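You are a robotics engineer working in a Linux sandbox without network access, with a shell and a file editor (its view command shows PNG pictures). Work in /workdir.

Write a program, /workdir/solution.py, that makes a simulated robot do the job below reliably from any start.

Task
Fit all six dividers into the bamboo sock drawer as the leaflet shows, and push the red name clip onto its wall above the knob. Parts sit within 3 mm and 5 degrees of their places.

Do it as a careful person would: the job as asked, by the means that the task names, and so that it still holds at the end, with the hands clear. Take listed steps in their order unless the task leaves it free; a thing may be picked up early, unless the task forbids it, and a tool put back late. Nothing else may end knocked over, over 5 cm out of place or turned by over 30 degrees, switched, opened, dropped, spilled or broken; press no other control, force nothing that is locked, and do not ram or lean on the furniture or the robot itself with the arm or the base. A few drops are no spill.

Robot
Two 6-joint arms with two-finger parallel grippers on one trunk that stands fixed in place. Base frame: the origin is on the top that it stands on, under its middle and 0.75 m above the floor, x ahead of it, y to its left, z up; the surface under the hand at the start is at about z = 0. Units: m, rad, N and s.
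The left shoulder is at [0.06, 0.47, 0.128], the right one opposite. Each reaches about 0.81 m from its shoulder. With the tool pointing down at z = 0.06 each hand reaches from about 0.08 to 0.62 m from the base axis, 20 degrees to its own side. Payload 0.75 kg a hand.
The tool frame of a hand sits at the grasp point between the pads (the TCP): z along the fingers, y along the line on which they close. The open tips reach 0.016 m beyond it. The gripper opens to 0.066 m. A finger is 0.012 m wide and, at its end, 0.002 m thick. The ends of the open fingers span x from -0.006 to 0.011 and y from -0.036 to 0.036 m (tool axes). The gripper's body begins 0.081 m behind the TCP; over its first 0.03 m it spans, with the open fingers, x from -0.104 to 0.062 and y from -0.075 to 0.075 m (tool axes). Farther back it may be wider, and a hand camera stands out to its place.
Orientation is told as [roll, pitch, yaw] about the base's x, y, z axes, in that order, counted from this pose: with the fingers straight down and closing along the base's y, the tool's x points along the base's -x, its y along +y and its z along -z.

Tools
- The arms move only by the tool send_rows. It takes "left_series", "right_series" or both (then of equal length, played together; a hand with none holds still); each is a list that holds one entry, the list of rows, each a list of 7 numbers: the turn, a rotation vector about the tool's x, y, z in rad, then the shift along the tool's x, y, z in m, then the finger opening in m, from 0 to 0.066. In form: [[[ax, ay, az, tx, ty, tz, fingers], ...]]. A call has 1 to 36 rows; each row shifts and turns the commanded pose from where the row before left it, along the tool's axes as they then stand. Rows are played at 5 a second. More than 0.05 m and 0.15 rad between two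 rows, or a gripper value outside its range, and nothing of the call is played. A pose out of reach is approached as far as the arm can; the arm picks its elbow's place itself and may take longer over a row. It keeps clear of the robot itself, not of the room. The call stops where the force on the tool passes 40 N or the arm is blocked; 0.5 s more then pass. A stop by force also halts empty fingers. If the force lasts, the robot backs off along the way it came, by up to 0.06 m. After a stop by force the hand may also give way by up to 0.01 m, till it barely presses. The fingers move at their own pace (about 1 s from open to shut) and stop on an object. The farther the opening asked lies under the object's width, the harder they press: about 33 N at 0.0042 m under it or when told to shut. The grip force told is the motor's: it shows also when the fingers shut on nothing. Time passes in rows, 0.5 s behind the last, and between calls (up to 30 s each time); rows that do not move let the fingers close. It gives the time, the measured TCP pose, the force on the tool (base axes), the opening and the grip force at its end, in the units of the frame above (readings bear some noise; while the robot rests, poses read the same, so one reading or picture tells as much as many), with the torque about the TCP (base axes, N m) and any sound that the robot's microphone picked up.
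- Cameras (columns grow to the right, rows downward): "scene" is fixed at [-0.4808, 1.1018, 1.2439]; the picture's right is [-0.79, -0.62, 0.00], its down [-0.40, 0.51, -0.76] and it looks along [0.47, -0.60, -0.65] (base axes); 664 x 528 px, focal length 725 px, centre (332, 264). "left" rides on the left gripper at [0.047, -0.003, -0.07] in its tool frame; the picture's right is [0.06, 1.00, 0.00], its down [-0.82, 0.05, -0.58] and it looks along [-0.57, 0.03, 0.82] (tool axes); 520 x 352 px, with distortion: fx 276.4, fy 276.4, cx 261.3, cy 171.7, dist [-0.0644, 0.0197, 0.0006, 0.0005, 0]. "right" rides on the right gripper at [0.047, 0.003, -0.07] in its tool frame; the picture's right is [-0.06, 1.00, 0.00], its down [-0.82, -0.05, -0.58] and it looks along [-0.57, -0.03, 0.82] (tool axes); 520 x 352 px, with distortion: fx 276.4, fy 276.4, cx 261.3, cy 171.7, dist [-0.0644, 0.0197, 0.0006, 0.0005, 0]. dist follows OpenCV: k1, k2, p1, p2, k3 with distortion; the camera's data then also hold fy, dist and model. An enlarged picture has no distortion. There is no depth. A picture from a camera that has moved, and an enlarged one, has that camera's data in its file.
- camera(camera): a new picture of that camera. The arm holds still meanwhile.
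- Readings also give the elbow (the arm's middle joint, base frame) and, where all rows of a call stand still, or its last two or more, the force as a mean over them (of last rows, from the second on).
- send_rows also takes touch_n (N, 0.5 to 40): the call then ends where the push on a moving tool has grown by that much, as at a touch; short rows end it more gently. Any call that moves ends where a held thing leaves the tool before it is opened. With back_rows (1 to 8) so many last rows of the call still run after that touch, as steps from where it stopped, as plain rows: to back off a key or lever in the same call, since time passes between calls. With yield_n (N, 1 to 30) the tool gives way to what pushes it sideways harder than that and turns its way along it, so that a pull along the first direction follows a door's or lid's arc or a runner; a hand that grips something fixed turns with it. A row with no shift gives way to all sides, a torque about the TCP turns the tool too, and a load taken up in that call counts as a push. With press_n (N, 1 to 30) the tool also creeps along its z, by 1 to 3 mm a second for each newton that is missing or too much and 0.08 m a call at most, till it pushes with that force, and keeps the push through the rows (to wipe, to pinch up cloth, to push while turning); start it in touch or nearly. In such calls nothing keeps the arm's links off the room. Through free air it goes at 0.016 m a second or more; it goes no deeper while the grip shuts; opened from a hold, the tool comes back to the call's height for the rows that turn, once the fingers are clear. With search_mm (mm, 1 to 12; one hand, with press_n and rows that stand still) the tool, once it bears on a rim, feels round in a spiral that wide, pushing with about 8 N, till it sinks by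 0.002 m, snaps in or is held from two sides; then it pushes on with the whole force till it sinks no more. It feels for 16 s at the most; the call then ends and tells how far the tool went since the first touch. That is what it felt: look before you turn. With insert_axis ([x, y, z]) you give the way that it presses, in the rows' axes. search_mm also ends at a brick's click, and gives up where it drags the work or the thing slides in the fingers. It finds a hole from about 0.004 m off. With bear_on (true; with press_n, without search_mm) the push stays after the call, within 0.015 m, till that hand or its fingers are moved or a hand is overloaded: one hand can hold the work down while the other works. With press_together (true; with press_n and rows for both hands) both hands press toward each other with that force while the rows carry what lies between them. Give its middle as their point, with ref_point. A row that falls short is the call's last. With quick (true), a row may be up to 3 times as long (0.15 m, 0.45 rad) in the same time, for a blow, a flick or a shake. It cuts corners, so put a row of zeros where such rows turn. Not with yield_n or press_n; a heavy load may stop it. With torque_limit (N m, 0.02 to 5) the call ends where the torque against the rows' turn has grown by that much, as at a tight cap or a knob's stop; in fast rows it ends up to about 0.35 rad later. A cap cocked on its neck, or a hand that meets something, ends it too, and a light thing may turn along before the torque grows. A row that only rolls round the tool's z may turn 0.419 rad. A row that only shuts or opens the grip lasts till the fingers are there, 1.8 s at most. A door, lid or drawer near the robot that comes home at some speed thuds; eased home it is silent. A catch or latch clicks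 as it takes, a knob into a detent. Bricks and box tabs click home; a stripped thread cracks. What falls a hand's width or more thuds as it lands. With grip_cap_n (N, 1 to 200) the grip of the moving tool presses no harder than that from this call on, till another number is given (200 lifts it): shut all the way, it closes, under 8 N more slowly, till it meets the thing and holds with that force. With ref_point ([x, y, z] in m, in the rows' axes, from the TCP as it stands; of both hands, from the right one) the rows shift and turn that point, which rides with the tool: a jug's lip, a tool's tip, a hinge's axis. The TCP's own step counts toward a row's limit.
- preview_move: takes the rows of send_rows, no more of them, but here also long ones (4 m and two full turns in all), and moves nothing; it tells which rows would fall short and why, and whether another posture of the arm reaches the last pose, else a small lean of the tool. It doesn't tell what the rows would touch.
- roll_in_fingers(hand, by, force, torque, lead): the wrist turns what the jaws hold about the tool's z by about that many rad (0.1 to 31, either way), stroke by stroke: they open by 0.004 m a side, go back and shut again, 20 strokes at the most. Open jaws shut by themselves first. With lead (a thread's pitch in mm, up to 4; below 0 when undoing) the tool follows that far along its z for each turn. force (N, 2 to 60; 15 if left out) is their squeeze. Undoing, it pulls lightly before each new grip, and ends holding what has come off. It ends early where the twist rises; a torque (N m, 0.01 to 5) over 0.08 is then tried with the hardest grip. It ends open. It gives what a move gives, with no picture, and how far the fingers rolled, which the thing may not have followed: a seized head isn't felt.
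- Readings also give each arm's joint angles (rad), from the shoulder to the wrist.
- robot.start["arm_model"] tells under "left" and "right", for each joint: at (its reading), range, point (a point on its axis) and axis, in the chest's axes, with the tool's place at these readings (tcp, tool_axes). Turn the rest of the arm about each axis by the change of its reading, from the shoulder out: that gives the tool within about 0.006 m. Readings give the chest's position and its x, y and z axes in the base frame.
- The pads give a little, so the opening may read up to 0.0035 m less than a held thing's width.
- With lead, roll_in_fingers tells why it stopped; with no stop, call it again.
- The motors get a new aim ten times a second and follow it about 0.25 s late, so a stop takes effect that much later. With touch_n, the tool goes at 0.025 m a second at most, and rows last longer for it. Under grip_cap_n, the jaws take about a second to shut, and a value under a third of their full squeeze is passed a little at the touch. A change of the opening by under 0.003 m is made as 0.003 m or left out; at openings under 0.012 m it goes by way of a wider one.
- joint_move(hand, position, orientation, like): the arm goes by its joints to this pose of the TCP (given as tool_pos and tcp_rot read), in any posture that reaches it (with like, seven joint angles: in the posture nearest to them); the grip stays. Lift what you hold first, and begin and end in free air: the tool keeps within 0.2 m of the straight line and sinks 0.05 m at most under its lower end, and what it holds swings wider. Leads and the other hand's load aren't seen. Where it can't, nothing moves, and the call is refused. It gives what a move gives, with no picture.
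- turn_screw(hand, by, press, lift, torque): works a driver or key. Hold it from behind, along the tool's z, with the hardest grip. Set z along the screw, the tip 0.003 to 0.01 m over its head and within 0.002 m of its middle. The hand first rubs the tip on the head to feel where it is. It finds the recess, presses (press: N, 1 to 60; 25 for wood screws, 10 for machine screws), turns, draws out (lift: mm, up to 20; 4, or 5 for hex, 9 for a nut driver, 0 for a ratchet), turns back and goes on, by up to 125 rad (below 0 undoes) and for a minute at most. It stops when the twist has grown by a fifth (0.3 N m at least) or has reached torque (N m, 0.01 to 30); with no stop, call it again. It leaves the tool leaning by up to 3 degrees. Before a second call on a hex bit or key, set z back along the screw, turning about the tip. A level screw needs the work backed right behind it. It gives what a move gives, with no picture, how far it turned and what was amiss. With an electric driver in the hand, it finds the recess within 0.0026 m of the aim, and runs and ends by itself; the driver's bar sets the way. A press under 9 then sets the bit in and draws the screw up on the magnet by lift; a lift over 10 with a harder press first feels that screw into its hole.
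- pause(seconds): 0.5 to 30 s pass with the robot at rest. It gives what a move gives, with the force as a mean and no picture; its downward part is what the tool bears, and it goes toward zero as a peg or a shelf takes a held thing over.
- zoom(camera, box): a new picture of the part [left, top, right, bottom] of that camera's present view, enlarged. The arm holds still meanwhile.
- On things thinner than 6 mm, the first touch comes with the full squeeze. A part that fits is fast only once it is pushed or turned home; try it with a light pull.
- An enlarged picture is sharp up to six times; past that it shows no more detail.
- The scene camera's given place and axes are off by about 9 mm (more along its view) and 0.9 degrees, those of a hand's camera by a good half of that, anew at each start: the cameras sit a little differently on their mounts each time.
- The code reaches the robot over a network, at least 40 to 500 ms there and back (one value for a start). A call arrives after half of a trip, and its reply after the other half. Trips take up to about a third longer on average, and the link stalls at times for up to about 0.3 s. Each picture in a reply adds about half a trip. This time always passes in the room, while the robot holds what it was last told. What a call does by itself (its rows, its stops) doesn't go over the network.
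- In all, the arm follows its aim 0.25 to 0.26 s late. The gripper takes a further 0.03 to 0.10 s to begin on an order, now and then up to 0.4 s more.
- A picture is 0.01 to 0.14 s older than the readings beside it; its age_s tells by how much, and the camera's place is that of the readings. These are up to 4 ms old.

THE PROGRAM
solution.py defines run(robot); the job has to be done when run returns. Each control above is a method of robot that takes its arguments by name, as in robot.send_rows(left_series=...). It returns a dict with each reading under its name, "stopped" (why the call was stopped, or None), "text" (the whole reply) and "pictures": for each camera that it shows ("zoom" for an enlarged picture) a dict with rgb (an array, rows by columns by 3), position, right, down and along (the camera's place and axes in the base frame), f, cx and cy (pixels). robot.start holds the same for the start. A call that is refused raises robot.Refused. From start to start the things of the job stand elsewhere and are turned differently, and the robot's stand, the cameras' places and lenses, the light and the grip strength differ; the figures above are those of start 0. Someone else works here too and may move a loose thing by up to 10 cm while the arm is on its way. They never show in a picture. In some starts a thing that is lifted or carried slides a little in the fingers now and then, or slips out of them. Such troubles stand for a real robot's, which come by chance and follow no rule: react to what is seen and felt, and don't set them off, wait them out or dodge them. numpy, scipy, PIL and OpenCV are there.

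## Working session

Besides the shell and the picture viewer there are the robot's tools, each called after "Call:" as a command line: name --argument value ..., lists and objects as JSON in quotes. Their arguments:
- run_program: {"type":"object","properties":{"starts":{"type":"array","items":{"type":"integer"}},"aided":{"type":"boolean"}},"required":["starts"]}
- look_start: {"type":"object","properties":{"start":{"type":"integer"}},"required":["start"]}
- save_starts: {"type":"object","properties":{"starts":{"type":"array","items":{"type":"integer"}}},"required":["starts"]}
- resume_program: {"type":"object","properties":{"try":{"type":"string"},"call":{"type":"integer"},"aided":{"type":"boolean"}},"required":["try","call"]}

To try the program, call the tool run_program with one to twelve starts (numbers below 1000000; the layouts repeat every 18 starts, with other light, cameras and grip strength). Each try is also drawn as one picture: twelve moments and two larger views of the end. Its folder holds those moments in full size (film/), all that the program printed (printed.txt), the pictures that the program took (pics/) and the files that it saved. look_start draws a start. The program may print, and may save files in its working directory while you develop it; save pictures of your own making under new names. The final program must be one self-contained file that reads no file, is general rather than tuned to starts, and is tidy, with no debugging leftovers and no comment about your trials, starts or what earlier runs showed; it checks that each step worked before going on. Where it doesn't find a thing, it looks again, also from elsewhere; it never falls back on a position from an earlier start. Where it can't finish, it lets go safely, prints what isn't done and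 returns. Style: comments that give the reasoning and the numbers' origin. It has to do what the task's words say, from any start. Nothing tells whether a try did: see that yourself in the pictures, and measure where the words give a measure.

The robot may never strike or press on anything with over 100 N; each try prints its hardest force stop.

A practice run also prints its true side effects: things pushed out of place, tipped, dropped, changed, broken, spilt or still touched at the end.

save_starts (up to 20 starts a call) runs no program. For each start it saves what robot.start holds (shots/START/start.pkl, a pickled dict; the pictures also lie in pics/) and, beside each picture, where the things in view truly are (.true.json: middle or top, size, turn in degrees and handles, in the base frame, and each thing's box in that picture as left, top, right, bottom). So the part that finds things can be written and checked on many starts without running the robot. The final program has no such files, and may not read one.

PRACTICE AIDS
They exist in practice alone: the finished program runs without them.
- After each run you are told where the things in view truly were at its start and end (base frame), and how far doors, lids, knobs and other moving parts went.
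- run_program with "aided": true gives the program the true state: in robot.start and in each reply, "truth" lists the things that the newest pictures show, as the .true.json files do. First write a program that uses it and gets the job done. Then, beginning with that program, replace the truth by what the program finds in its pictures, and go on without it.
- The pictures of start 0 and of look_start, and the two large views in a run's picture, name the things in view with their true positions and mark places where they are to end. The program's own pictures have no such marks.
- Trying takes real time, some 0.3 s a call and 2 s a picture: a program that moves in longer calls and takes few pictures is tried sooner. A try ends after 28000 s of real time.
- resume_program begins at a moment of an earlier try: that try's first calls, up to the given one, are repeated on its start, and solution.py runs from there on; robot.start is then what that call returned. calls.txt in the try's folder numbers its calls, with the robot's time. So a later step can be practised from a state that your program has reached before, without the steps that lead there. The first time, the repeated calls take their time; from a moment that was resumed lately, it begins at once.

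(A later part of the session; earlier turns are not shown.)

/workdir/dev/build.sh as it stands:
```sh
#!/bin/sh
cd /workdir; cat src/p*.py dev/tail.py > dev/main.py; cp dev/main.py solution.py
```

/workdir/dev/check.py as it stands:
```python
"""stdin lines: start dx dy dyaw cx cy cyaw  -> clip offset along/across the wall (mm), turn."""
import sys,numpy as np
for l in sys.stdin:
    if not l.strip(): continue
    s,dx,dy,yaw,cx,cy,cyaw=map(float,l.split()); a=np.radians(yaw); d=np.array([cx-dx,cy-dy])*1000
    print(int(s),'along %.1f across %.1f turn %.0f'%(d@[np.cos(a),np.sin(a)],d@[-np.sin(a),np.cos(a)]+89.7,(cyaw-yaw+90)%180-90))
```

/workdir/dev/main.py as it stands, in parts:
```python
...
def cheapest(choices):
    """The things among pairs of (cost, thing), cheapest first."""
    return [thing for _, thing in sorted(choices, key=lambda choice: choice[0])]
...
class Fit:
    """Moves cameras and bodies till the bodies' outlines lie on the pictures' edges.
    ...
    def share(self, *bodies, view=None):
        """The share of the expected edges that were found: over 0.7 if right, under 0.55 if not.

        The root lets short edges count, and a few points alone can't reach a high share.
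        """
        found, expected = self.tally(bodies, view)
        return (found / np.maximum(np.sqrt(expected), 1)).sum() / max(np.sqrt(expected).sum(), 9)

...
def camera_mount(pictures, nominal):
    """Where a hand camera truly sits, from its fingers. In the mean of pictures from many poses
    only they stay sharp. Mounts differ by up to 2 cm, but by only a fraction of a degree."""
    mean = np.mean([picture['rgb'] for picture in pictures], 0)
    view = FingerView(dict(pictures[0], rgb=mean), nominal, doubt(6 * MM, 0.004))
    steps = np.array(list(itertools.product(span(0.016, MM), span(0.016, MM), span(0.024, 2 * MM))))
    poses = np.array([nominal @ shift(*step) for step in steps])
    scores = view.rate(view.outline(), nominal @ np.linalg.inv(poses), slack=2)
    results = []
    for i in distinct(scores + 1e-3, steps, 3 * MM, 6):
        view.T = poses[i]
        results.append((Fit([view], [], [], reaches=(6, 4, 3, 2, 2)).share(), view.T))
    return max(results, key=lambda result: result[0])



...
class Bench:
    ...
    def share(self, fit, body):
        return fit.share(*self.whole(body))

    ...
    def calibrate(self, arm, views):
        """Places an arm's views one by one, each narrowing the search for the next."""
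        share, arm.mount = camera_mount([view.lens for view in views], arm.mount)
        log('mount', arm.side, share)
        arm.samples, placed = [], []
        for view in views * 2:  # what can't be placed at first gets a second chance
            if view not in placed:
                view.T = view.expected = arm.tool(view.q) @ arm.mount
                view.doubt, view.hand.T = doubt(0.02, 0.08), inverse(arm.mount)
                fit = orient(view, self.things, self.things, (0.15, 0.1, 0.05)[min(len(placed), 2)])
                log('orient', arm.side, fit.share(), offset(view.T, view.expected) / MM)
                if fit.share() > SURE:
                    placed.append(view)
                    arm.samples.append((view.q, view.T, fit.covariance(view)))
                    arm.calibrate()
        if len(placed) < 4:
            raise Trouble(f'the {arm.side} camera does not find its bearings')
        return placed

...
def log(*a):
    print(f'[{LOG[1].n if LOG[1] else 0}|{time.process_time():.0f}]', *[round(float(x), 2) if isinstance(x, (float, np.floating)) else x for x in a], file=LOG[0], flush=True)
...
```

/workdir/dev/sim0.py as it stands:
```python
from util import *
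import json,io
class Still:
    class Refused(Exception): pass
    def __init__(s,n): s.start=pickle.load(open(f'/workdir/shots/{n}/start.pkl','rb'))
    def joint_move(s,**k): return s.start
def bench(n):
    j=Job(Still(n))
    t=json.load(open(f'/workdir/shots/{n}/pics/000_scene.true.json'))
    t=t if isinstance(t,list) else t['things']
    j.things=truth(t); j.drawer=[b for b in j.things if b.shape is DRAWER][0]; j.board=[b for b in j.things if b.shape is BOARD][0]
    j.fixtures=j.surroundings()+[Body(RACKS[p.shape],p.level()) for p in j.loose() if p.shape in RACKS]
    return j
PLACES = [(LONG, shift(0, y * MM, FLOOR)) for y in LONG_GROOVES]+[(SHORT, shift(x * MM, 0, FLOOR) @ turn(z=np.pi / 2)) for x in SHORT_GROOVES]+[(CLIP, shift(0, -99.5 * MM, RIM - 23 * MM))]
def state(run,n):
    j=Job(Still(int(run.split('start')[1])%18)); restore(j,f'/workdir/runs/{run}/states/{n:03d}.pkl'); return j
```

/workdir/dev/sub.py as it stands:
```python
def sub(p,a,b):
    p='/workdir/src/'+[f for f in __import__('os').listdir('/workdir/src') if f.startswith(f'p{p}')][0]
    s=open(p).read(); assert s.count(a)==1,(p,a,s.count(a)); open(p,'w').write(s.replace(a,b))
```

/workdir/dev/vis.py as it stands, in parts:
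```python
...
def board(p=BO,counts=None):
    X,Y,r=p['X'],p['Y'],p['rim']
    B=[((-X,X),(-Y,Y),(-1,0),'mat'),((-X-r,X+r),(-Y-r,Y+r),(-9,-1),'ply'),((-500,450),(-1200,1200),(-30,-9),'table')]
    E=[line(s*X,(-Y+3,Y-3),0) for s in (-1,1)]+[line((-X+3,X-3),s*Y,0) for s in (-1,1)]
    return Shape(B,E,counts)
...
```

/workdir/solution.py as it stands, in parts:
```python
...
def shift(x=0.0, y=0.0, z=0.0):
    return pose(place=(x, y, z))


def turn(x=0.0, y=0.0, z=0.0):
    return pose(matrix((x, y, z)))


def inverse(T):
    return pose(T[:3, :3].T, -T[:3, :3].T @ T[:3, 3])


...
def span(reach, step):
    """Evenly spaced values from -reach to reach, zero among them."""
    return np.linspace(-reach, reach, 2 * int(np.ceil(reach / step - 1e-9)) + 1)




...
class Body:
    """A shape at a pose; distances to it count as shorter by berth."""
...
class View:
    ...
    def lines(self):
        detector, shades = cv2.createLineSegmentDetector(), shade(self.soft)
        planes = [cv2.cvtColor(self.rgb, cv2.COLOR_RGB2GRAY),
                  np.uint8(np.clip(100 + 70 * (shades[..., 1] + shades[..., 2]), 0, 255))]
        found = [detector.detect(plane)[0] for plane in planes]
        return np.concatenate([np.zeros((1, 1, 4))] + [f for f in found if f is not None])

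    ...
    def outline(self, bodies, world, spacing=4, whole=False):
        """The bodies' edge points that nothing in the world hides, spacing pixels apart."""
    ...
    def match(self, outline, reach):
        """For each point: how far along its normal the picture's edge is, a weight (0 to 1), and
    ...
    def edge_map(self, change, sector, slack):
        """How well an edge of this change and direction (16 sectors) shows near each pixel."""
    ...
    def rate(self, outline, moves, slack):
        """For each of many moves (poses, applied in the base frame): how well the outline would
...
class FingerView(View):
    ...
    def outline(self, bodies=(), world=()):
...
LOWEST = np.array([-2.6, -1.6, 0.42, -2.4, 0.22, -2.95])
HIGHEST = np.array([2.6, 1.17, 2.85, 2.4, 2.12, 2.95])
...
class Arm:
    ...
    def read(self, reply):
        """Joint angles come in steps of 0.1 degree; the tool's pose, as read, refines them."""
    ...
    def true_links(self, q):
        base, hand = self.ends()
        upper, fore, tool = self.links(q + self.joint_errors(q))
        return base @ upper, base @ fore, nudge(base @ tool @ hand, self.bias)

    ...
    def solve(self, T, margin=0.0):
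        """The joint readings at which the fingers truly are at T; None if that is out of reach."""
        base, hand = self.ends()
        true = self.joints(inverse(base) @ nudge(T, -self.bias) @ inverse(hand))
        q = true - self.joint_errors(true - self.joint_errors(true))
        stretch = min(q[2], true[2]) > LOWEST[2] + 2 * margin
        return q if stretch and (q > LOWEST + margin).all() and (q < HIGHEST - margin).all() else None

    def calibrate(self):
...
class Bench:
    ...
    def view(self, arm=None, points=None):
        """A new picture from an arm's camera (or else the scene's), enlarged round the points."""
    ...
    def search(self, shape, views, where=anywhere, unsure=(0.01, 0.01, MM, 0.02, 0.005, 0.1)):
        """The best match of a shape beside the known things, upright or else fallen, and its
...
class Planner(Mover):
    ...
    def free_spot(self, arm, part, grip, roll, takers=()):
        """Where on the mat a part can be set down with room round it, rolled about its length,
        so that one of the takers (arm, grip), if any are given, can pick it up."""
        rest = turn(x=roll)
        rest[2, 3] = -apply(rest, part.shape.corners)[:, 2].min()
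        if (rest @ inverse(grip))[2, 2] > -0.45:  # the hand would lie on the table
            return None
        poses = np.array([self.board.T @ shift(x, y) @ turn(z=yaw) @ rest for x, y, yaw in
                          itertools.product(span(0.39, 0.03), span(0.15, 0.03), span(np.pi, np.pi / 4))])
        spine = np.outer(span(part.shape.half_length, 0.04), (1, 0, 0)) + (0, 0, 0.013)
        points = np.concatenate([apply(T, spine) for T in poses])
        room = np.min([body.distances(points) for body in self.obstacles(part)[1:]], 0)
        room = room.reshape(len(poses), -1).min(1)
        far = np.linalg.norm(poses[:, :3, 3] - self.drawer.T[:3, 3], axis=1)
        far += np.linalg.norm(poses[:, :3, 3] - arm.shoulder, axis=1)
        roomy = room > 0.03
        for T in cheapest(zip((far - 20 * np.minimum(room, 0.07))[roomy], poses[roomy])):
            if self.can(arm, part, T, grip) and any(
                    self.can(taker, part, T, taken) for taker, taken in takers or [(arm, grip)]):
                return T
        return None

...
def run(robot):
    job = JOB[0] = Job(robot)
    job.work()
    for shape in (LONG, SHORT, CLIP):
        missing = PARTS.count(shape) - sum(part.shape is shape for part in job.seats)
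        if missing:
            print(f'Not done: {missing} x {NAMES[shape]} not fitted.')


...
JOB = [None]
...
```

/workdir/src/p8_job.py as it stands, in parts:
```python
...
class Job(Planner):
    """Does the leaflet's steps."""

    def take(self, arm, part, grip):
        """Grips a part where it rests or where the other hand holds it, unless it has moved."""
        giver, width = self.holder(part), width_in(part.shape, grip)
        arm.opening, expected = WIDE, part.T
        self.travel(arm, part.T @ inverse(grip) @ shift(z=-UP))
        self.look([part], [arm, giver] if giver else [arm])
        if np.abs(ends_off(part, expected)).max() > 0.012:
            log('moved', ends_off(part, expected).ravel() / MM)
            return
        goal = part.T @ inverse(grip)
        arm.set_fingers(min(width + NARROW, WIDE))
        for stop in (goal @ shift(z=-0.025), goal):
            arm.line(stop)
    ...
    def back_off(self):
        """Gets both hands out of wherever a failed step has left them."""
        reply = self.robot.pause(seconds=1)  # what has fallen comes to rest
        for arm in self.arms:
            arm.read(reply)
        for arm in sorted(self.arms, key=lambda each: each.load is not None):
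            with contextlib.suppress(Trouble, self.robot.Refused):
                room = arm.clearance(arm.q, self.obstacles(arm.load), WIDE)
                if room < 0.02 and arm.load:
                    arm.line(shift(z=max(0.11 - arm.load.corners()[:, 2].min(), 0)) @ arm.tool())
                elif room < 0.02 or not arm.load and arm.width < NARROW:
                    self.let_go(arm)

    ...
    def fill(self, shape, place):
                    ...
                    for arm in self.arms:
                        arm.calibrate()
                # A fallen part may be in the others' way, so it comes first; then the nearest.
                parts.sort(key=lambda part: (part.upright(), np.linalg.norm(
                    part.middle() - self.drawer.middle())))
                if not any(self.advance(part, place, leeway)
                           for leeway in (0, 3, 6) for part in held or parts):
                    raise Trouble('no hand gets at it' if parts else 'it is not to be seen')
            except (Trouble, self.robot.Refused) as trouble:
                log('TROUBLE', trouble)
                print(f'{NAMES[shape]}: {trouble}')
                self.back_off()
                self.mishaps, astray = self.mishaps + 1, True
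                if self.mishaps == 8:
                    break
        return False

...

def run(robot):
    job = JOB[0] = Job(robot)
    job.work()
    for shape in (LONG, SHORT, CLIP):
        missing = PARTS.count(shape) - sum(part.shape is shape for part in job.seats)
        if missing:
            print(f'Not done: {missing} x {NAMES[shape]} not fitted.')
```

```bash
cd /workdir && cat > dev/final.py <<'E'
"""Builds the final solution.py: the sources without the development lines."""
import glob,re
parts=[open(f).read().strip('\n') for f in sorted(glob.glob('/workdir/src/p*.py'))]
s='\n\n\n'.join(parts)+'\n'
s=s.replace('job = JOB[0] = Job','job = Job')
s=''.join(l for l in s.splitlines(True) if not re.match(r'\s*(log\(|show\(|keep\(self\)|grip0 = |if gain > 0.5: log)',l))
s=re.sub(r'\n{4,}','\n\n\n',s)
open('/workdir/solution.py','w').write(s)
for i,l in enumerate(s.splitlines(),1):
    if len(l)>100 or re.search(r'(?<![.\w])(log|show|keep|desc)\(|JOB|grip0',l): print(i,len(l),l)
compile(s,'solution.py','exec'); print(len(s.splitlines()),'lines')
E
python3 dev/final.py; python3 -m pyflakes solution.py; python3 -m pycodestyle --max-line-length=100 solution.py | head
```

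```text
467 103         slopes = [right * float(np.cos(a)) + down * float(np.sin(a)) for a in np.arange(8) * np.pi / 8]
497 102                 merit = self.edge_map(tuple(outline.change[i]), sectors[i], slack)[at[:, 1], at[:, 0]]
660 105                     rating = view.rate(outline, slid @ inverse(body.T), slack) * where(slid[:, :3, 3], 0)
729 101         frame = shift(*(a + b) / 2) @ turn(z=np.arctan2(way[1], way[0])) @ turn(y=-np.arcsin(way[2]))
888 102         return q if stretch and (q > LOWEST + margin).all() and (q < HIGHEST - margin).all() else None
907 103         return [Body(*link, 0.01) for link in zip(shapes, self.true_links(self.q if q is None else q))]
965 105             way, anchor = np.where(moving, np.sign(ahead - anchor), way), np.where(moving, ahead, anchor)
1617 102             for x, y, z, yaw in itertools.product((0.3, 0.38), (-0.06, 0.02, 0.1), (0.16, 0.21, 0.26),
1641 105                           itertools.product(span(0.39, 0.03), span(0.15, 0.03), span(np.pi, np.pi / 4))])
1672 101                     if -0.8 < grip[2, 2] < -0.6]  # at 45 degrees, they can stand it up from its side
1675 102             steps += [(2 + more, 'pass', [taken]) for more, taker, taken in lasts if taker is not arm]
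1924 lines
python3.13: No module named pyflakes
python3.13: No module named pycodestyle
```

```bash
cd /workdir/dev && python3 - <<'E'
from sub import sub
sub(3,"""        slopes = [right * float(np.cos(a)) + down * float(np.sin(a)) for a in np.arange(8) * np.pi / 8]
""","""        angles = np.arange(8) * np.pi / 8
        slopes = [right * float(np.cos(a)) + down * float(np.sin(a)) for a in angles]
""")
sub(3,"""                merit = self.edge_map(tuple(outline.change[i]), sectors[i], slack)[at[:, 1], at[:, 0]]
                total += np.where(shown, merit / 255, 0.2)
""","""                merit = self.edge_map(tuple(outline.change[i]), sectors[i], slack)
                total += np.where(shown, merit[at[:, 1], at[:, 0]] / 255, 0.2)
""")
sub(3,"""                    rating = view.rate(outline, slid @ inverse(body.T), slack) * where(slid[:, :3, 3], 0)
""","""                    rating = view.rate(outline, slid @ inverse(body.T), slack)
                    rating *= where(slid[:, :3, 3], 0)
""")
sub(3,"""        frame = shift(*(a + b) / 2) @ turn(z=np.arctan2(way[1], way[0])) @ turn(y=-np.arcsin(way[2]))
""","""        yaw, rise = np.arctan2(way[1], way[0]), np.arcsin(way[2])
        frame = shift(*(a + b) / 2) @ turn(z=yaw) @ turn(y=-rise)
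""")
sub(4,"""        stretch = min(q[2], true[2]) > LOWEST[2] + 2 * margin
        return q if stretch and (q > LOWEST + margin).all() and (q < HIGHEST - margin).all() else None
""","""        bent = min(q[2], true[2]) > LOWEST[2] + 2 * margin
        return q if bent and (q > LOWEST + margin).all() and (q < HIGHEST - margin).all() else None
""")
sub(4,"""        return [Body(*link, 0.01) for link in zip(shapes, self.true_links(self.q if q is None else q))]
""","""        poses = self.true_links(self.q if q is None else q)
        return [Body(shape, T, berth=0.01) for shape, T in zip(shapes, poses)]
""")
sub(4,"""            way, anchor = np.where(moving, np.sign(ahead - anchor), way), np.where(moving, ahead, anchor)
""","""            way = np.where(moving, np.sign(ahead - anchor), way)
            anchor = np.where(moving, ahead, anchor)
""")
sub(7,"""            for x, y, z, yaw in itertools.product((0.3, 0.38), (-0.06, 0.02, 0.1), (0.16, 0.21, 0.26),
                                                  np.arange(12) * np.pi / 6):
""","""            for x, y, z, yaw in itertools.product((0.3, 0.38), (-0.06, 0.02, 0.1),
                                                  (0.16, 0.21, 0.26), np.arange(12) * np.pi / 6):
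""")
sub(7,"""        poses = np.array([self.board.T @ shift(x, y) @ turn(z=yaw) @ rest for x, y, yaw in
                          itertools.product(span(0.39, 0.03), span(0.15, 0.03), span(np.pi, np.pi / 4))])
""","""        grid = itertools.product(span(0.39, 0.03), span(0.15, 0.03), span(np.pi, np.pi / 4))
        poses = np.array([self.board.T @ shift(x, y) @ turn(z=yaw) @ rest for x, y, yaw in grid])
""")
sub(7,"""  # at 45 degrees, they can stand it up from its side""","""  # at 45 degrees: they stand it up from its side""")
sub(7,"""            steps += [(2 + more, 'pass', [taken]) for more, taker, taken in lasts if taker is not arm]
""","""            steps += [(2 + more, 'pass', [taken]) for more, taker, taken in lasts
                      if taker is not arm]
""")
s=open('/workdir/src/p8_job.py').read()
s=s.replace("contextlib.suppress(Trouble, self.robot.Refused)","contextlib.suppress(*self.troubles)").replace("except (Trouble, self.robot.Refused) as","except self.troubles as")
open('/workdir/src/p8_job.py','w').write(s)
sub(8,'''    """Does the leaflet's steps."""

''','''    """Does the leaflet's steps."""

    def __init__(self, robot):
        super().__init__(robot)
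        self.troubles = Trouble, robot.Refused, ValueError  # the last: a fit with nothing to go by

''')
sub(8,'''def run(robot):
''','''def run(robot):
    """Does the job, and prints what is left undone."""
''')
E
python3 final.py; cd ..; python3 - <<'E'
import ast,re
s=open('solution.py').read(); t=ast.parse(s)
names={n.name for n in ast.walk(t) if isinstance(n,(ast.FunctionDef,ast.ClassDef))}|{n.id for n in ast.walk(t) if isinstance(n,ast.Name) and isinstance(n.ctx,ast.Store)}|{n.attr for n in ast.walk(t) if isinstance(n,ast.Attribute) and isinstance(n.ctx,ast.Store)}
loads={n.id for n in ast.walk(t) if isinstance(n,ast.Name) and isinstance(n.ctx,ast.Load)}|{n.attr for n in ast.walk(t) if isinstance(n,ast.Attribute) and isinstance(n.ctx,ast.Load)}
print('unused',names-loads)
import builtins
args={a.arg for n in ast.walk(t) if isinstance(n,ast.arguments) for a in n.args+[x for x in (n.vararg,n.kwarg) if x]}
print('undefined',{n.id for n in ast.walk(t) if isinstance(n,ast.Name) and isinstance(n.ctx,ast.Load)}-names-args-set(dir(builtins)))
for f in ast.walk(t):
    if isinstance(f,ast.FunctionDef):
        st={n.id for n in ast.walk(f) if isinstance(n,ast.Name) and isinstance(n.ctx,ast.Store)}|{a.arg for a in f.args.args}; ld={n.id for n in ast.walk(f) if isinstance(n,ast.Name) and isinstance(n.ctx,ast.Load)}
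        if st-ld-{'_','self'}: print(f.name,st-ld-{'_','self'})
E
```

```text
1935 lines
unused {'_'}
undefined {'contextlib', 'trouble', 'itertools', 'Rotation', 'cv2', 'least_squares', 'functools', 'np'}
outline {'bodies', 'world'}
calibrate {'share'}
```

```bash
cd /workdir/dev && python3 - <<'E'
from sub import sub
sub(3,"""        results.append((Fit([view], [], [], reaches=(6, 4, 3, 2, 2)).share(), view.T))
    return max(results, key=lambda result: result[0])
""","""        results.append((-Fit([view], [], [], reaches=(6, 4, 3, 2, 2)).share(), view.T))
    return cheapest(results)[0]
""")
sub(5,"""        share, arm.mount = camera_mount([view.lens for view in views], arm.mount)
        log('mount', arm.side, share)
""","""        arm.mount = camera_mount([view.lens for view in views], arm.mount)
""")
E
./build.sh; python3 kinsim.py 0 7 | cut -c1-200; python3 final.py; cd ..; cp -r src src_v17; df -h /workdir | tail -1
```

```text
start 0: l0/0; l0/0; r89/60> l0/0; r89/60> l0/0; r89/60> l0/0; r5/30; l2/10;   21s worst 17 ['<module>', 'go_to_any', 'sweep', 'left'] [True, True]
start 7: l0/0; l0/0; r3/15; r3/20; r5/30; r65/30; l5/30;   18s worst 17 ['<module>', 'go_to_any', 'sweep', 'left'] [True, True]
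1935 lines
/dev/vda        252G  8.0G   74G  10% /
```

Call:
run_program --starts '[60,61,62,63,64,65,66,67,68,69,70,71]'

```text
start 60: the program ran to its end; ended at 834 s after 448 calls; force stops 0; side effects: none; picture: runs/021_start60/film.png
truly, at the start (base frame, m): bamboo sock drawer middle [0.397, 0.16, 0.045], turned -90.0 degrees; long divider middle [0.392, 0.44, 0.038], turned 0.0 degrees; long divider middle [0.392, 0.385, 0.038], turned 0.0 degrees; short divider middle [0.352, -0.065, 0.038], turned 0.0 degrees; short divider middle [0.352, -0.11, 0.038], turned 0.0 degrees; short divider middle [0.352, -0.155, 0.038], turned 0.0 degrees; short divider middle [0.352, -0.2, 0.038], turned 0.0 degrees; red name clip middle [0.472, 0.513, 0.022], turned 166.0 degrees; grey work board middle [0.392, 0.16, 0.01], turned -90.0 degrees
truly, at the end (base frame, m): bamboo sock drawer middle [0.397, 0.16, 0.045], turned -90.0 degrees; long divider middle [0.439, 0.16, 0.05], turned -90.0 degrees; long divider middle [0.375, 0.16, 0.05], turned -90.0 degrees; short divider middle [0.407, 0.253, 0.05], turned 180.0 degrees; short divider middle [0.407, 0.191, 0.05], turned 0.0 degrees; short divider middle [0.407, 0.129, 0.05], turned -180.0 degrees; short divider middle [0.407, 0.067, 0.05], turned 0.0 degrees; red name clip middle [0.307, 0.16, 0.071], turned 89.0 degrees; sponge middle [0.26, -0.52, 0.016]; grey work board middle [0.392, 0.16, 0.01], turned -90.0 degrees; base tier left door middle [0.331, 0.637, 0.121], turned to 0.0 degrees (shut 0.0, open 150.0); base tier front snap bead middle [0.44, 0.639, 0.217], slid to 0.0 (shut 0.0, open 0.004); base tier door frame middle [0.44, 0.637, 0.096], turned to 90.0 degrees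 (shut 0.0, open 90.0)
truly, parts that move: base tier front snap bead slides from 0 (shut) to 4 (open) mm: 0 at the start, 0 to 0 on the way, 0 at the end; base tier left door turns from 0 (shut) to 150 (open) degrees: 0 at the start, 0 to 0 on the way, 0 at the end; base tier door frame turns from 0 (shut) to 90 (open) degrees: 90 at the start, 90 to 90 on the way, 90 at the end; base tier right door turns from 0 (shut) to 150 (open) degrees: 0 at the start, 0 to 0 on the way, 0 at the end; base tier left side panel turns from 0 (shut) to 90 (open) degrees: 90 at the start, 90 to 90 on the way, 90 at the end

start 61: the program ran to its end; ended at 831 s after 441 calls; force stops 0; side effects: none; picture: runs/021_start61/film.png
truly, at the start (base frame, m): bamboo sock drawer middle [0.395, 0.058, 0.045], turned -5.0 degrees; long divider middle [0.392, 0.39, 0.038], turned 0.0 degrees; long divider middle [0.392, 0.335, 0.038], turned 0.0 degrees; short divider middle [0.352, -0.115, 0.038], turned 0.0 degrees; short divider middle [0.352, -0.16, 0.038], turned 0.0 degrees; short divider middle [0.352, -0.205, 0.038], turned 0.0 degrees; short divider middle [0.352, -0.25, 0.038], turned 0.0 degrees; red name clip middle [0.451, 0.463, 0.022], turned 138.0 degrees; grey work board middle [0.392, 0.11, 0.01], turned -90.0 degrees; sock drawer leaflet middle [0.704, 0.11, 0.133], turned -90.0 degrees
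truly, at the end (base frame, m): bamboo sock drawer middle [0.395, 0.058, 0.045], turned -5.0 degrees; long divider middle [0.393, 0.036, 0.05], turned 175.0 degrees; long divider middle [0.398, 0.1, 0.05], turned -5.0 degrees; short divider middle [0.303, 0.076, 0.05], turned 85.0 degrees; short divider middle [0.364, 0.071, 0.05], turned 85.0 degrees; short divider middle [0.427, 0.065, 0.05], turned -95.0 degrees; short divider middle [0.488, 0.061, 0.05], turned -95.0 degrees; red name clip middle [0.388, -0.031, 0.071], turned -5.0 degrees; base tier left door middle [0.331, 0.587, 0.121], turned to 0.0 degrees (shut 0.0, open 150.0); base tier door frame middle [0.44, 0.587, 0.096], turned to 90.0 degrees (shut 0.0, open 90.0); grey work board middle [0.392, 0.11, 0.01], turned -90.0 degrees; base tier right door middle [0.549, 0.587, 0.121], turned to 0.0 degrees (shut 0.0, open 150.0)
truly, parts that move: base tier door frame turns from 0 (shut) to 90 (open) degrees: 90 at the start, 90 to 90 on the way, 90 at the end; base tier left door turns from 0 (shut) to 150 (open) degrees: 0 at the start, 0 to 0 on the way, 0 at the end; base tier right door turns from 0 (shut) to 150 (open) degrees: 0 at the start, 0 to 0 on the way, 0 at the end; base tier left side panel turns from 0 (shut) to 90 (open) degrees: 90 at the start, 90 to 90 on the way, 90 at the end; base tier front snap bead slides from 0 (shut) to 4 (open) mm: 0 at the start, 0 to 0 on the way, 0 at the end; base tier right side panel turns from 0 (shut) to 90 (open) degrees: 90 at the start, 90 to 90 on the way, 90 at the end
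short divider: it slipped out of the right hand

start 62: the program ran to its end; ended at 861 s after 413 calls; force stops 0; side effects: none; picture: runs/021_start62/film.png
truly, at the start (base frame, m): bamboo sock drawer middle [0.355, 0.131, 0.045], turned -22.0 degrees; long divider middle [0.392, 0.39, 0.038], turned 0.0 degrees; long divider middle [0.392, 0.335, 0.038], turned 0.0 degrees; short divider middle [0.352, -0.115, 0.038], turned 0.0 degrees; short divider middle [0.352, -0.16, 0.038], turned 0.0 degrees; short divider middle [0.352, -0.205, 0.038], turned 0.0 degrees; short divider middle [0.352, -0.25, 0.038], turned 0.0 degrees; red name clip middle [0.484, 0.48, 0.022], turned 57.0 degrees; grey work board middle [0.392, 0.11, 0.01], turned -90.0 degrees; base tier front snap bead middle [0.44, 0.589, 0.217], slid to 0.0 (shut 0.0, open 0.004); base tier left door middle [0.331, 0.587, 0.121], turned to 0.0 degrees (shut 0.0, open 150.0); base tier door frame middle [0.44, 0.587, 0.096], turned to 90.0 degrees (shut 0.0, open 90.0); sock drawer leaflet middle [0.709, 0.09, 0.133], turned -89.0 degrees; base tier right door middle [0.549, 0.587, 0.121], turned to 0.0 degrees (shut 0.0, open 150.0)
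truly, at the end (base frame, m): bamboo sock drawer middle [0.355, 0.131, 0.045], turned -22.0 degrees; long divider middle [0.347, 0.11, 0.05], turned -22.0 degrees; long divider middle [0.371, 0.17, 0.05], turned -22.0 degrees; short divider middle [0.273, 0.174, 0.05], turned 68.0 degrees; short divider middle [0.331, 0.151, 0.05], turned -112.0 degrees; short divider middle [0.388, 0.128, 0.05], turned -112.0 degrees; short divider middle [0.446, 0.105, 0.05], turned -112.0 degrees; red name clip middle [0.322, 0.048, 0.071], turned -22.0 degrees; base tier left door middle [0.331, 0.587, 0.121], turned to 0.0 degrees (shut 0.0, open 150.0); sponge middle [0.26, -0.57, 0.016]; base tier front snap bead middle [0.44, 0.589, 0.217], slid to 0.0 (shut 0.0, open 0.004); grey work board middle [0.392, 0.11, 0.01], turned -90.0 degrees; base tier door frame middle [0.44, 0.587, 0.096], turned to 90.0 degrees (shut 0.0, open 90.0); base tier right door middle [0.549, 0.587, 0.121], turned to 0.0 degrees (shut 0.0, open 150.0)
truly, parts that move: base tier front snap bead slides from 0 (shut) to 4 (open) mm: 0 at the start, 0 to 0 on the way, 0 at the end; base tier left door turns from 0 (shut) to 150 (open) degrees: 0 at the start, 0 to 0 on the way, 0 at the end; base tier door frame turns from 0 (shut) to 90 (open) degrees: 90 at the start, 90 to 90 on the way, 90 at the end; base tier right door turns from 0 (shut) to 150 (open) degrees: 0 at the start, 0 to 0 on the way, 0 at the end; base tier left side panel turns from 0 (shut) to 90 (open) degrees: 90 at the start, 90 to 90 on the way, 90 at the end
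name clip: the name clip is not where it should be

start 63: the program ran to its end; ended at 1033 s after 515 calls; force stops 0; side effects: none; picture: runs/021_start63/film.png
truly, at the start (base frame, m): bamboo sock drawer middle [0.371, 0.16, 0.045], turned 45.0 degrees; long divider middle [0.392, 0.44, 0.038], turned 0.0 degrees; long divider middle [0.392, 0.385, 0.038], turned 0.0 degrees; short divider middle [0.352, -0.065, 0.038], turned 0.0 degrees; short divider middle [0.352, -0.11, 0.038], turned 0.0 degrees; short divider middle [0.352, -0.155, 0.038], turned 0.0 degrees; short divider middle [0.352, -0.2, 0.038], turned 0.0 degrees; red name clip middle [0.466, 0.533, 0.022], turned 114.0 degrees; grey work board middle [0.392, 0.16, 0.01], turned -90.0 degrees
truly, at the end (base frame, m): bamboo sock drawer middle [0.371, 0.16, 0.045], turned 45.0 degrees; long divider middle [0.34, 0.19, 0.05], turned 45.0 degrees; long divider middle [0.386, 0.145, 0.05], turned -135.0 degrees; short divider middle [0.429, 0.233, 0.05], turned -45.0 degrees; short divider middle [0.384, 0.189, 0.05], turned -45.0 degrees; short divider middle [0.34, 0.146, 0.05], turned 135.0 degrees; short divider middle [0.297, 0.101, 0.05], turned 135.0 degrees; red name clip middle [0.433, 0.096, 0.071], turned -135.0 degrees; sponge middle [0.26, -0.52, 0.016]; grey work board middle [0.392, 0.16, 0.01], turned -90.0 degrees; base tier left door middle [0.331, 0.637, 0.121], turned to 0.0 degrees (shut 0.0, open 150.0); base tier front snap bead middle [0.44, 0.639, 0.217], slid to 0.0 (shut 0.0, open 0.004); base tier door frame middle [0.44, 0.637, 0.096], turned to 90.0 degrees (shut 0.0, open 90.0); marker pen middle [0.35, -0.72, 0.009], turned -15.0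 degrees
truly, parts that move: base tier front snap bead slides from 0 (shut) to 4 (open) mm: 0 at the start, 0 to 0 on the way, 0 at the end; base tier left door turns from 0 (shut) to 150 (open) degrees: 0 at the start, 0 to 0 on the way, 0 at the end; base tier door frame turns from 0 (shut) to 90 (open) degrees: 90 at the start, 90 to 90 on the way, 90 at the end; base tier right door turns from 0 (shut) to 150 (open) degrees: 0 at the start, 0 to 0 on the way, 0 at the end; base tier left side panel turns from 0 (shut) to 90 (open) degrees: 90 at the start, 90 to 90 on the way, 90 at the end

start 64: the program ran to its end; ended at 966 s after 514 calls; force stops 0; side effects: none; picture: runs/021_start64/film.png
truly, at the start (base frame, m): bamboo sock drawer middle [0.364, 0.105, 0.045], turned -173.0 degrees; long divider middle [0.392, 0.39, 0.038], turned 0.0 degrees; long divider middle [0.392, 0.335, 0.038], turned 0.0 degrees; short divider middle [0.352, -0.115, 0.038], turned 0.0 degrees; short divider middle [0.352, -0.16, 0.038], turned 0.0 degrees; short divider middle [0.352, -0.205, 0.038], turned 0.0 degrees; short divider middle [0.352, -0.25, 0.038], turned 0.0 degrees; red name clip middle [0.453, 0.53, 0.022], turned 135.0 degrees; grey work board middle [0.392, 0.11, 0.01], turned -90.0 degrees; sock drawer leaflet middle [0.707, 0.063, 0.133], turned -90.0 degrees
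truly, at the end (base frame, m): bamboo sock drawer middle [0.364, 0.104, 0.045], turned -173.0 degrees; long divider middle [0.361, 0.126, 0.05], turned 7.0 degrees; long divider middle [0.369, 0.062, 0.05], turned 7.0 degrees; short divider middle [0.458, 0.106, 0.05], turned -82.0 degrees; short divider middle [0.396, 0.098, 0.05], turned -82.0 degrees; short divider middle [0.335, 0.09, 0.05], turned -82.0 degrees; short divider middle [0.273, 0.081, 0.05], turned -83.0 degrees; red name clip middle [0.354, 0.193, 0.071], turned -173.0 degrees; base tier left door middle [0.331, 0.587, 0.121], turned to 0.0 degrees (shut 0.0, open 150.0); sponge middle [0.26, -0.57, 0.016]; base tier front snap bead middle [0.44, 0.589, 0.217], slid to 0.0 (shut 0.0, open 0.004); grey work board middle [0.392, 0.11, 0.01], turned -90.0 degrees; base tier door frame middle [0.44, 0.587, 0.096], turned to 90.0 degrees (shut 0.0, open 90.0); base tier right door middle [0.549, 0.587, 0.121], turned to 0.0 degrees (shut 0.0, open 150.0)
truly, parts that move: base tier front snap bead slides from 0 (shut) to 4 (open) mm: 0 at the start, 0 to 0 on the way, 0 at the end; base tier door frame turns from 0 (shut) to 90 (open) degrees: 90 at the start, 90 to 90 on the way, 90 at the end; base tier left door turns from 0 (shut) to 150 (open) degrees: 0 at the start, 0 to 0 on the way, 0 at the end; base tier right door turns from 0 (shut) to 150 (open) degrees: 0 at the start, 0 to 0 on the way, 0 at the end; base tier left side panel turns from 0 (shut) to 90 (open) degrees: 90 at the start, 90 to 90 on the way, 90 at the end; base tier right side panel turns from 0 (shut) to 90 (open) degrees: 90 at the start, 90 to 90 on the way, 90 at the end

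start 65: the program ran to its end; ended at 794 s after 422 calls; force stops 0; side effects: none; picture: runs/021_start65/film.png
truly, at the start (base frame, m): bamboo sock drawer middle [0.38, 0.164, 0.045], turned 123.0 degrees; long divider middle [0.392, 0.44, 0.038], turned 0.0 degrees; long divider middle [0.392, 0.385, 0.038], turned 0.0 degrees; short divider middle [0.352, -0.065, 0.038], turned 0.0 degrees; short divider middle [0.352, -0.11, 0.038], turned 0.0 degrees; short divider middle [0.352, -0.155, 0.038], turned 0.0 degrees; short divider middle [0.352, -0.2, 0.038], turned 0.0 degrees; red name clip middle [0.421, 0.559, 0.022], turned -82.0 degrees; grey work board middle [0.392, 0.16, 0.01], turned -90.0 degrees; sock drawer leaflet middle [0.704, 0.16, 0.133], turned -90.0 degrees
truly, at the end (base frame, m): bamboo sock drawer middle [0.38, 0.164, 0.045], turned 123.0 degrees; long divider middle [0.398, 0.176, 0.05], turned -57.0 degrees; long divider middle [0.345, 0.141, 0.05], turned -57.0 degrees; short divider middle [0.321, 0.236, 0.05], turned -147.0 degrees; short divider middle [0.354, 0.185, 0.05], turned -147.0 degrees; short divider middle [0.389, 0.133, 0.05], turned 33.0 degrees; short divider middle [0.423, 0.082, 0.05], turned 33.0 degrees; red name clip middle [0.456, 0.213, 0.071], turned -57.0 degrees; sponge middle [0.26, -0.52, 0.016]; grey work board middle [0.392, 0.16, 0.01], turned -90.0 degrees; base tier left door middle [0.331, 0.637, 0.121], turned to 0.0 degrees (shut 0.0, open 150.0); base tier door frame middle [0.44, 0.637, 0.096], turned to 90.0 degrees (shut 0.0, open 90.0)
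truly, parts that move: base tier left door turns from 0 (shut) to 150 (open) degrees: 0 at the start, 0 to 0 on the way, 0 at the end; base tier door frame turns from 0 (shut) to 90 (open) degrees: 90 at the start, 90 to 90 on the way, 90 at the end; base tier right door turns from 0 (shut) to 150 (open) degrees: 0 at the start, 0 to 0 on the way, 0 at the end; base tier front snap bead slides from 0 (shut) to 4 (open) mm: 0 at the start, 0 to 0 on the way, 0 at the end; base tier left side panel turns from 0 (shut) to 90 (open) degrees: 90 at the start, 90 to 90 on the way, 90 at the end

start 66: the program ran to its end; ended at 789 s after 459 calls; force stops 0; side effects: none; picture: runs/021_start66/film.png
truly, at the start (base frame, m): bamboo sock drawer middle [0.339, 0.147, 0.045], turned -156.0 degrees; long divider middle [0.392, 0.39, 0.038], turned 0.0 degrees; long divider middle [0.392, 0.335, 0.038], turned 0.0 degrees; short divider middle [0.352, -0.115, 0.038], turned 0.0 degrees; short divider middle [0.352, -0.16, 0.038], turned 0.0 degrees; short divider middle [0.352, -0.205, 0.038], turned 0.0 degrees; short divider middle [0.352, -0.25, 0.038], turned 0.0 degrees; red name clip middle [0.437, 0.495, 0.022], turned 36.0 degrees; grey work board middle [0.392, 0.11, 0.01], turned -90.0 degrees; sock drawer leaflet middle [0.705, 0.182, 0.133], turned -90.0 degrees; base tier left door middle [0.323, 0.577, 0.121], turned to 0.0 degrees (shut 0.0, open 150.0); base tier door frame middle [0.432, 0.577, 0.096], turned to 90.0 degrees (shut 0.0, open 90.0)
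truly, at the end (base frame, m): bamboo sock drawer middle [0.339, 0.147, 0.045], turned -156.0 degrees; long divider middle [0.356, 0.108, 0.05], turned -156.0 degrees; long divider middle [0.33, 0.167, 0.05], turned 24.0 degrees; short divider middle [0.428, 0.176, 0.05], turned 114.0 degrees; short divider middle [0.372, 0.15, 0.05], turned -66.0 degrees; short divider middle [0.315, 0.126, 0.05], turned -66.0 degrees; short divider middle [0.258, 0.1, 0.05], turned -66.0 degrees; red name clip middle [0.302, 0.229, 0.071], turned -157.0 degrees; base tier left door middle [0.323, 0.577, 0.121], turned to 0.0 degrees (shut 0.0, open 150.0); sponge middle [0.26, -0.57, 0.016]; base tier door frame middle [0.432, 0.577, 0.096], turned to 90.0 degrees (shut 0.0, open 90.0); grey work board middle [0.392, 0.11, 0.01], turned -90.0 degrees; base tier right door middle [0.541, 0.576, 0.121], turned to 0.0 degrees (shut 0.0, open 150.0)
truly, parts that move: base tier left door turns from 0 (shut) to 150 (open) degrees: 0 at the start, 0 to 0 on the way, 0 at the end; base tier door frame turns from 0 (shut) to 90 (open) degrees: 90 at the start, 90 to 90 on the way, 90 at the end; base tier front snap bead slides from 0 (shut) to 4 (open) mm: 0 at the start, 0 to 0 on the way, 0 at the end; spray bottle trigger turns from 0 (shut) to 20 (open) degrees: -0 at the start, -0 to -0 on the way, -0 at the end; base tier right door turns from 0 (shut) to 150 (open) degrees: 0 at the start, 0 to 0 on the way, 0 at the end; base tier left side panel turns from 0 (shut) to 90 (open) degrees: 90 at the start, 90 to 90 on the way, 90 at the end; base tier right side panel turns from 0 (shut) to 90 (open) degrees: 90 at the start, 90 to 90 on the way, 90 at the end

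start 67: the program ran to its end; ended at 993 s after 489 calls; force stops 0; side effects: none; picture: runs/021_start67/film.png
truly, at the start (base frame, m): bamboo sock drawer middle [0.344, 0.109, 0.045], turned -160.0 degrees; long divider middle [0.392, 0.39, 0.038], turned 0.0 degrees; long divider middle [0.392, 0.335, 0.038], turned 0.0 degrees; short divider middle [0.352, -0.115, 0.038], turned 0.0 degrees; short divider middle [0.352, -0.16, 0.038], turned 0.0 degrees; short divider middle [0.352, -0.205, 0.038], turned 0.0 degrees; short divider middle [0.352, -0.25, 0.038], turned 0.0 degrees; red name clip middle [0.45, 0.432, 0.022], turned 61.0 degrees; grey work board middle [0.392, 0.11, 0.01], turned -90.0 degrees; base tier left door middle [0.315, 0.587, 0.121], turned to 0.0 degrees (shut 0.0, open 150.0); base tier front snap bead middle [0.424, 0.59, 0.217], slid to 0.0 (shut 0.0, open 0.004); sock drawer leaflet middle [0.713, 0.074, 0.133], turned -89.0 degrees; base tier door frame middle [0.424, 0.588, 0.096], turned to 90.0 degrees (shut 0.0, open 90.0)
truly, at the end (base frame, m): bamboo sock drawer middle [0.344, 0.109, 0.045], turned -160.0 degrees; long divider middle [0.358, 0.069, 0.05], turned 20.0 degrees; long divider middle [0.336, 0.129, 0.05], turned -160.0 degrees; short divider middle [0.434, 0.132, 0.05], turned 110.0 degrees; short divider middle [0.377, 0.11, 0.05], turned -70.0 degrees; short divider middle [0.319, 0.089, 0.05], turned -70.0 degrees; short divider middle [0.26, 0.067, 0.05], turned -70.0 degrees; red name clip middle [0.313, 0.193, 0.071], turned 20.0 degrees; base tier left door middle [0.315, 0.587, 0.121], turned to 0.0 degrees (shut 0.0, open 150.0); sponge middle [0.26, -0.57, 0.016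]; base tier front snap bead middle [0.424, 0.59, 0.217], slid to 0.0 (shut 0.0, open 0.004); grey work board middle [0.392, 0.11, 0.01], turned -90.0 degrees; base tier door frame middle [0.424, 0.588, 0.096], turned to 90.0 degrees (shut 0.0, open 90.0); base tier right door middle [0.533, 0.587, 0.121], turned to 0.0 degrees (shut 0.0, open 150.0)
truly, parts that move: base tier left door turns from 0 (shut) to 150 (open) degrees: 0 at the start, 0 to 0 on the way, 0 at the end; base tier front snap bead slides from 0 (shut) to 4 (open) mm: 0 at the start, 0 to 0 on the way, 0 at the end; base tier door frame turns from 0 (shut) to 90 (open) degrees: 90 at the start, 90 to 90 on the way, 90 at the end; base tier right door turns from 0 (shut) to 150 (open) degrees: 0 at the start, 0 to 0 on the way, 0 at the end; base tier left side panel turns from 0 (shut) to 90 (open) degrees: 90 at the start, 90 to 90 on the way, 90 at the end

start 68: the program ran to its end; ended at 768 s after 420 calls; force stops 0; side effects: none; picture: runs/021_start68/film.png
truly, at the start (base frame, m): bamboo sock drawer middle [0.36, 0.142, 0.045], turned 178.0 degrees; long divider middle [0.392, 0.44, 0.038], turned 0.0 degrees; long divider middle [0.392, 0.385, 0.038], turned 0.0 degrees; short divider middle [0.352, -0.065, 0.038], turned 0.0 degrees; short divider middle [0.352, -0.11, 0.038], turned 0.0 degrees; short divider middle [0.352, -0.155, 0.038], turned 0.0 degrees; short divider middle [0.352, -0.2, 0.038], turned 0.0 degrees; red name clip middle [0.359, 0.528, 0.022], turned -18.0 degrees; grey work board middle [0.392, 0.16, 0.01], turned -90.0 degrees; sock drawer leaflet middle [0.704, 0.16, 0.133], turned -90.0 degrees
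truly, at the end (base frame, m): bamboo sock drawer middle [0.36, 0.142, 0.045], turned 178.0 degrees; long divider middle [0.361, 0.164, 0.05], turned -2.0 degrees; long divider middle [0.359, 0.1, 0.05], turned -2.0 degrees; short divider middle [0.267, 0.136, 0.05], turned 88.0 degrees; short divider middle [0.33, 0.133, 0.05], turned 88.0 degrees; short divider middle [0.392, 0.131, 0.05], turned 88.0 degrees; short divider middle [0.453, 0.129, 0.05], turned 88.0 degrees; red name clip middle [0.365, 0.231, 0.071], turned 178.0 degrees; sponge middle [0.26, -0.52, 0.016]; grey work board middle [0.392, 0.16, 0.01], turned -90.0 degrees; base tier left door middle [0.331, 0.637, 0.121], turned to 0.0 degrees (shut 0.0, open 150.0); base tier door frame middle [0.44, 0.637, 0.096], turned to 90.0 degrees (shut 0.0, open 90.0); base tier right door middle [0.549, 0.637, 0.121], turned to 0.0 degrees (shut 0.0, open 150.0)
truly, parts that move: base tier left door turns from 0 (shut) to 150 (open) degrees: 0 at the start, 0 to 0 on the way, 0 at the end; base tier door frame turns from 0 (shut) to 90 (open) degrees: 90 at the start, 90 to 90 on the way, 90 at the end; base tier right door turns from 0 (shut) to 150 (open) degrees: 0 at the start, 0 to 0 on the way, 0 at the end; base tier left side panel turns from 0 (shut) to 90 (open) degrees: 90 at the start, 90 to 90 on the way, 90 at the end; base tier right side panel turns from 0 (shut) to 90 (open) degrees: 90 at the start, 90 to 90 on the way, 90 at the end

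start 69: the program ran to its end; ended at 852 s after 501 calls; force stops 0; side effects: none; picture: runs/021_start69/film.png
truly, at the start (base frame, m): bamboo sock drawer middle [0.438, 0.147, 0.045], turned -86.0 degrees; long divider middle [0.392, 0.39, 0.038], turned 0.0 degrees; long divider middle [0.392, 0.335, 0.038], turned 0.0 degrees; short divider middle [0.352, -0.115, 0.038], turned 0.0 degrees; short divider middle [0.352, -0.16, 0.038], turned 0.0 degrees; short divider middle [0.352, -0.205, 0.038], turned 0.0 degrees; short divider middle [0.352, -0.25, 0.038], turned 0.0 degrees; red name clip middle [0.386, 0.419, 0.022], turned -170.0 degrees; grey work board middle [0.392, 0.11, 0.01], turned -90.0 degrees; sock drawer leaflet middle [0.71, 0.073, 0.133], turned -91.0 degrees
truly, at the end (base frame, m): bamboo sock drawer middle [0.438, 0.147, 0.045], turned -86.0 degrees; long divider middle [0.415, 0.146, 0.05], turned -86.0 degrees; long divider middle [0.479, 0.15, 0.05], turned -86.0 degrees; short divider middle [0.441, 0.24, 0.05], turned 4.0 degrees; short divider middle [0.446, 0.178, 0.05], turned -176.0 degrees; short divider middle [0.45, 0.117, 0.05], turned -176.0 degrees; short divider middle [0.454, 0.055, 0.05], turned -176.0 degrees; red name clip middle [0.348, 0.143, 0.071], turned 94.0 degrees; sponge middle [0.26, -0.57, 0.016]; grey work board middle [0.392, 0.11, 0.01], turned -90.0 degrees
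truly, parts that move: base tier door frame turns from 0 (shut) to 90 (open) degrees: 90 at the start, 90 to 90 on the way, 90 at the end; base tier right door turns from 0 (shut) to 150 (open) degrees: 0 at the start, 0 to 0 on the way, 0 at the end; base tier left door turns from 0 (shut) to 150 (open) degrees: 0 at the start, 0 to 0 on the way, 0 at the end; base tier left side panel turns from 0 (shut) to 90 (open) degrees: 90 at the start, 90 to 90 on the way, 90 at the end

start 70: the program ran to its end; ended at 1012 s after 452 calls; force stops 0; side effects: none; picture: runs/021_start70/film.png
truly, at the start (base frame, m): bamboo sock drawer middle [0.389, 0.127, 0.045], turned -152.0 degrees; long divider middle [0.392, 0.39, 0.038], turned 0.0 degrees; long divider middle [0.392, 0.335, 0.038], turned 0.0 degrees; short divider middle [0.352, -0.115, 0.038], turned 0.0 degrees; short divider middle [0.352, -0.16, 0.038], turned 0.0 degrees; short divider middle [0.352, -0.205, 0.038], turned 0.0 degrees; short divider middle [0.352, -0.25, 0.038], turned 0.0 degrees; red name clip middle [0.474, 0.449, 0.022], turned -113.0 degrees; grey work board middle [0.392, 0.11, 0.01], turned -90.0 degrees; sock drawer leaflet middle [0.704, 0.11, 0.133], turned -90.0 degrees
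truly, at the end (base frame, m): bamboo sock drawer middle [0.389, 0.127, 0.045], turned -152.0 degrees; long divider middle [0.409, 0.09, 0.05], turned 28.0 degrees; long divider middle [0.378, 0.147, 0.05], turned 28.0 degrees; short divider middle [0.476, 0.163, 0.05], turned -62.0 degrees; short divider middle [0.42, 0.133, 0.05], turned -62.0 degrees; short divider middle [0.366, 0.104, 0.05], turned -62.0 degrees; short divider middle [0.312, 0.075, 0.05], turned -62.0 degrees; red name clip middle [0.347, 0.206, 0.071], turned -152.0 degrees; sponge middle [0.26, -0.57, 0.016]; grey work board middle [0.392, 0.11, 0.01], turned -90.0 degrees; base tier door frame middle [0.451, 0.58, 0.096], turned to 90.0 degrees (shut 0.0, open 90.0); base tier right door middle [0.56, 0.58, 0.121], turned to 0.0 degrees (shut 0.0, open 150.0)
truly, parts that move: base tier door frame turns from 0 (shut) to 90 (open) degrees: 90 at the start, 90 to 90 on the way, 90 at the end; base tier left door turns from 0 (shut) to 150 (open) degrees: 0 at the start, 0 to 0 on the way, 0 at the end; base tier right door turns from 0 (shut) to 150 (open) degrees: 0 at the start, 0 to 0 on the way, 0 at the end; base tier left side panel turns from 0 (shut) to 90 (open) degrees: 90 at the start, 90 to 90 on the way, 90 at the end

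start 71: the program ran to its end; ended at 797 s after 463 calls; force stops 0; side effects: none; picture: runs/021_start71/film.png
truly, at the start (base frame, m): bamboo sock drawer middle [0.35, 0.084, 0.045], turned -88.0 degrees; long divider middle [0.392, 0.34, 0.038], turned 0.0 degrees; long divider middle [0.392, 0.285, 0.038], turned 0.0 degrees; short divider middle [0.352, -0.165, 0.038], turned 0.0 degrees; short divider middle [0.352, -0.21, 0.038], turned 0.0 degrees; short divider middle [0.352, -0.255, 0.038], turned 0.0 degrees; short divider middle [0.352, -0.3, 0.038], turned 0.0 degrees; red name clip middle [0.387, 0.45, 0.022], turned 150.0 degrees; grey work board middle [0.392, 0.06, 0.01], turned -90.0 degrees; spray bottle middle [0.53, -0.815, 0.135], turned -10.0 degrees; sock drawer leaflet middle [0.71, 0.029, 0.133], turned -89.0 degrees; base tier left door middle [0.33, 0.536, 0.121], turned to 0.0 degrees (shut 0.0, open 150.0)
truly, at the end (base frame, m): bamboo sock drawer middle [0.35, 0.084, 0.045], turned -88.0 degrees; long divider middle [0.391, 0.085, 0.05], turned 92.0 degrees; long divider middle [0.327, 0.083, 0.05], turned 92.0 degrees; short divider middle [0.356, 0.176, 0.05], turned -178.0 degrees; short divider middle [0.358, 0.115, 0.05], turned 2.0 degrees; short divider middle [0.36, 0.052, 0.05], turned 2.0 degrees; short divider middle [0.362, -0.01, 0.05], turned -178.0 degrees; red name clip middle [0.26, 0.079, 0.071], turned 92.0 degrees; base tier left door middle [0.33, 0.536, 0.121], turned to 0.0 degrees (shut 0.0, open 150.0); base tier door frame middle [0.439, 0.541, 0.096], turned to 90.0 degrees (shut 0.0, open 90.0); grey work board middle [0.392, 0.06, 0.01], turned -90.0 degrees; base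 tier right door middle [0.548, 0.546, 0.121], turned to 0.0 degrees (shut 0.0, open 150.0); base tier left side panel middle [0.196, 0.732, 0.122], turned to 90.0 degrees (shut 0.0, open 90.0)
truly, parts that move: base tier left door turns from 0 (shut) to 150 (open) degrees: 0 at the start, 0 to 0 on the way, 0 at the end; base tier door frame turns from 0 (shut) to 90 (open) degrees: 90 at the start, 90 to 90 on the way, 90 at the end; base tier right door turns from 0 (shut) to 150 (open) degrees: 0 at the start, 0 to 0 on the way, 0 at the end; base tier left side panel turns from 0 (shut) to 90 (open) degrees: 90 at the start, 90 to 90 on the way, 90 at the end; base tier front snap bead slides from 0 (shut) to 4 (open) mm: 0 at the start, 0 to 0 on the way, 0 at the end; base tier right side panel turns from 0 (shut) to 90 (open) degrees: 90 at the start, 90 to 90 on the way, 90 at the end
```

```bash
cd /workdir && python3 dev/check.py <<'E'
60 0.397 0.16 -90 0.307 0.16 89
61 0.395 0.058 -5 0.388 -0.031 -5
62 0.355 0.131 -22 0.322 0.048 -22
63 0.371 0.16 45 0.433 0.096 -135
64 0.364 0.104 -173 0.354 0.193 -173
65 0.38 0.164 123 0.456 0.213 -57
66 0.339 0.147 -156 0.302 0.229 -157
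67 0.344 0.109 -160 0.313 0.193 20
68 0.36 0.142 178 0.365 0.231 178
69 0.438 0.147 -86 0.348 0.143 94
70 0.389 0.127 -152 0.347 0.206 -152
71 0.35 0.084 -88 0.26 0.079 92
E
ls runs/021_start68 runs/021_start68/film; ls runs/021_start68/pics | tail -12
```

```text
60 along -0.0 across -0.3 turn -1
61 along 0.8 across 0.4 turn 0
62 along 0.5 across 0.4 turn 0
63 along -1.4 across 0.6 turn 0
64 along -0.9 across 0.1 turn 0
65 along -0.3 across -0.7 turn 0
66 along 0.4 across -0.3 turn -1
67 along 0.4 across 0.2 turn 0
68 along -1.9 across 0.6 turn 0
69 along -2.3 across -0.4 turn 0
70 along -0.0 across 0.2 turn 0
71 along 1.9 across -0.4 turn 0
runs/021_start68:
calls.txt
film
film.png
pics
printed.txt
solution.py

runs/021_start68/film:
00_0s.png
01_20s.png
02_50s.png
03_69s.png
04_125s.png
05_158s.png
06_237s.png
07_310s.png
08_386s.png
09_489s.png
10_684s.png
11_768s.png
450_zoom.json
450_zoom.png
451_left.json
451_left.png
452_zoom.json
452_zoom.png
456_zoom.json
456_zoom.png
457_zoom.json
457_zoom.png
458_zoom.json
458_zoom.png
```

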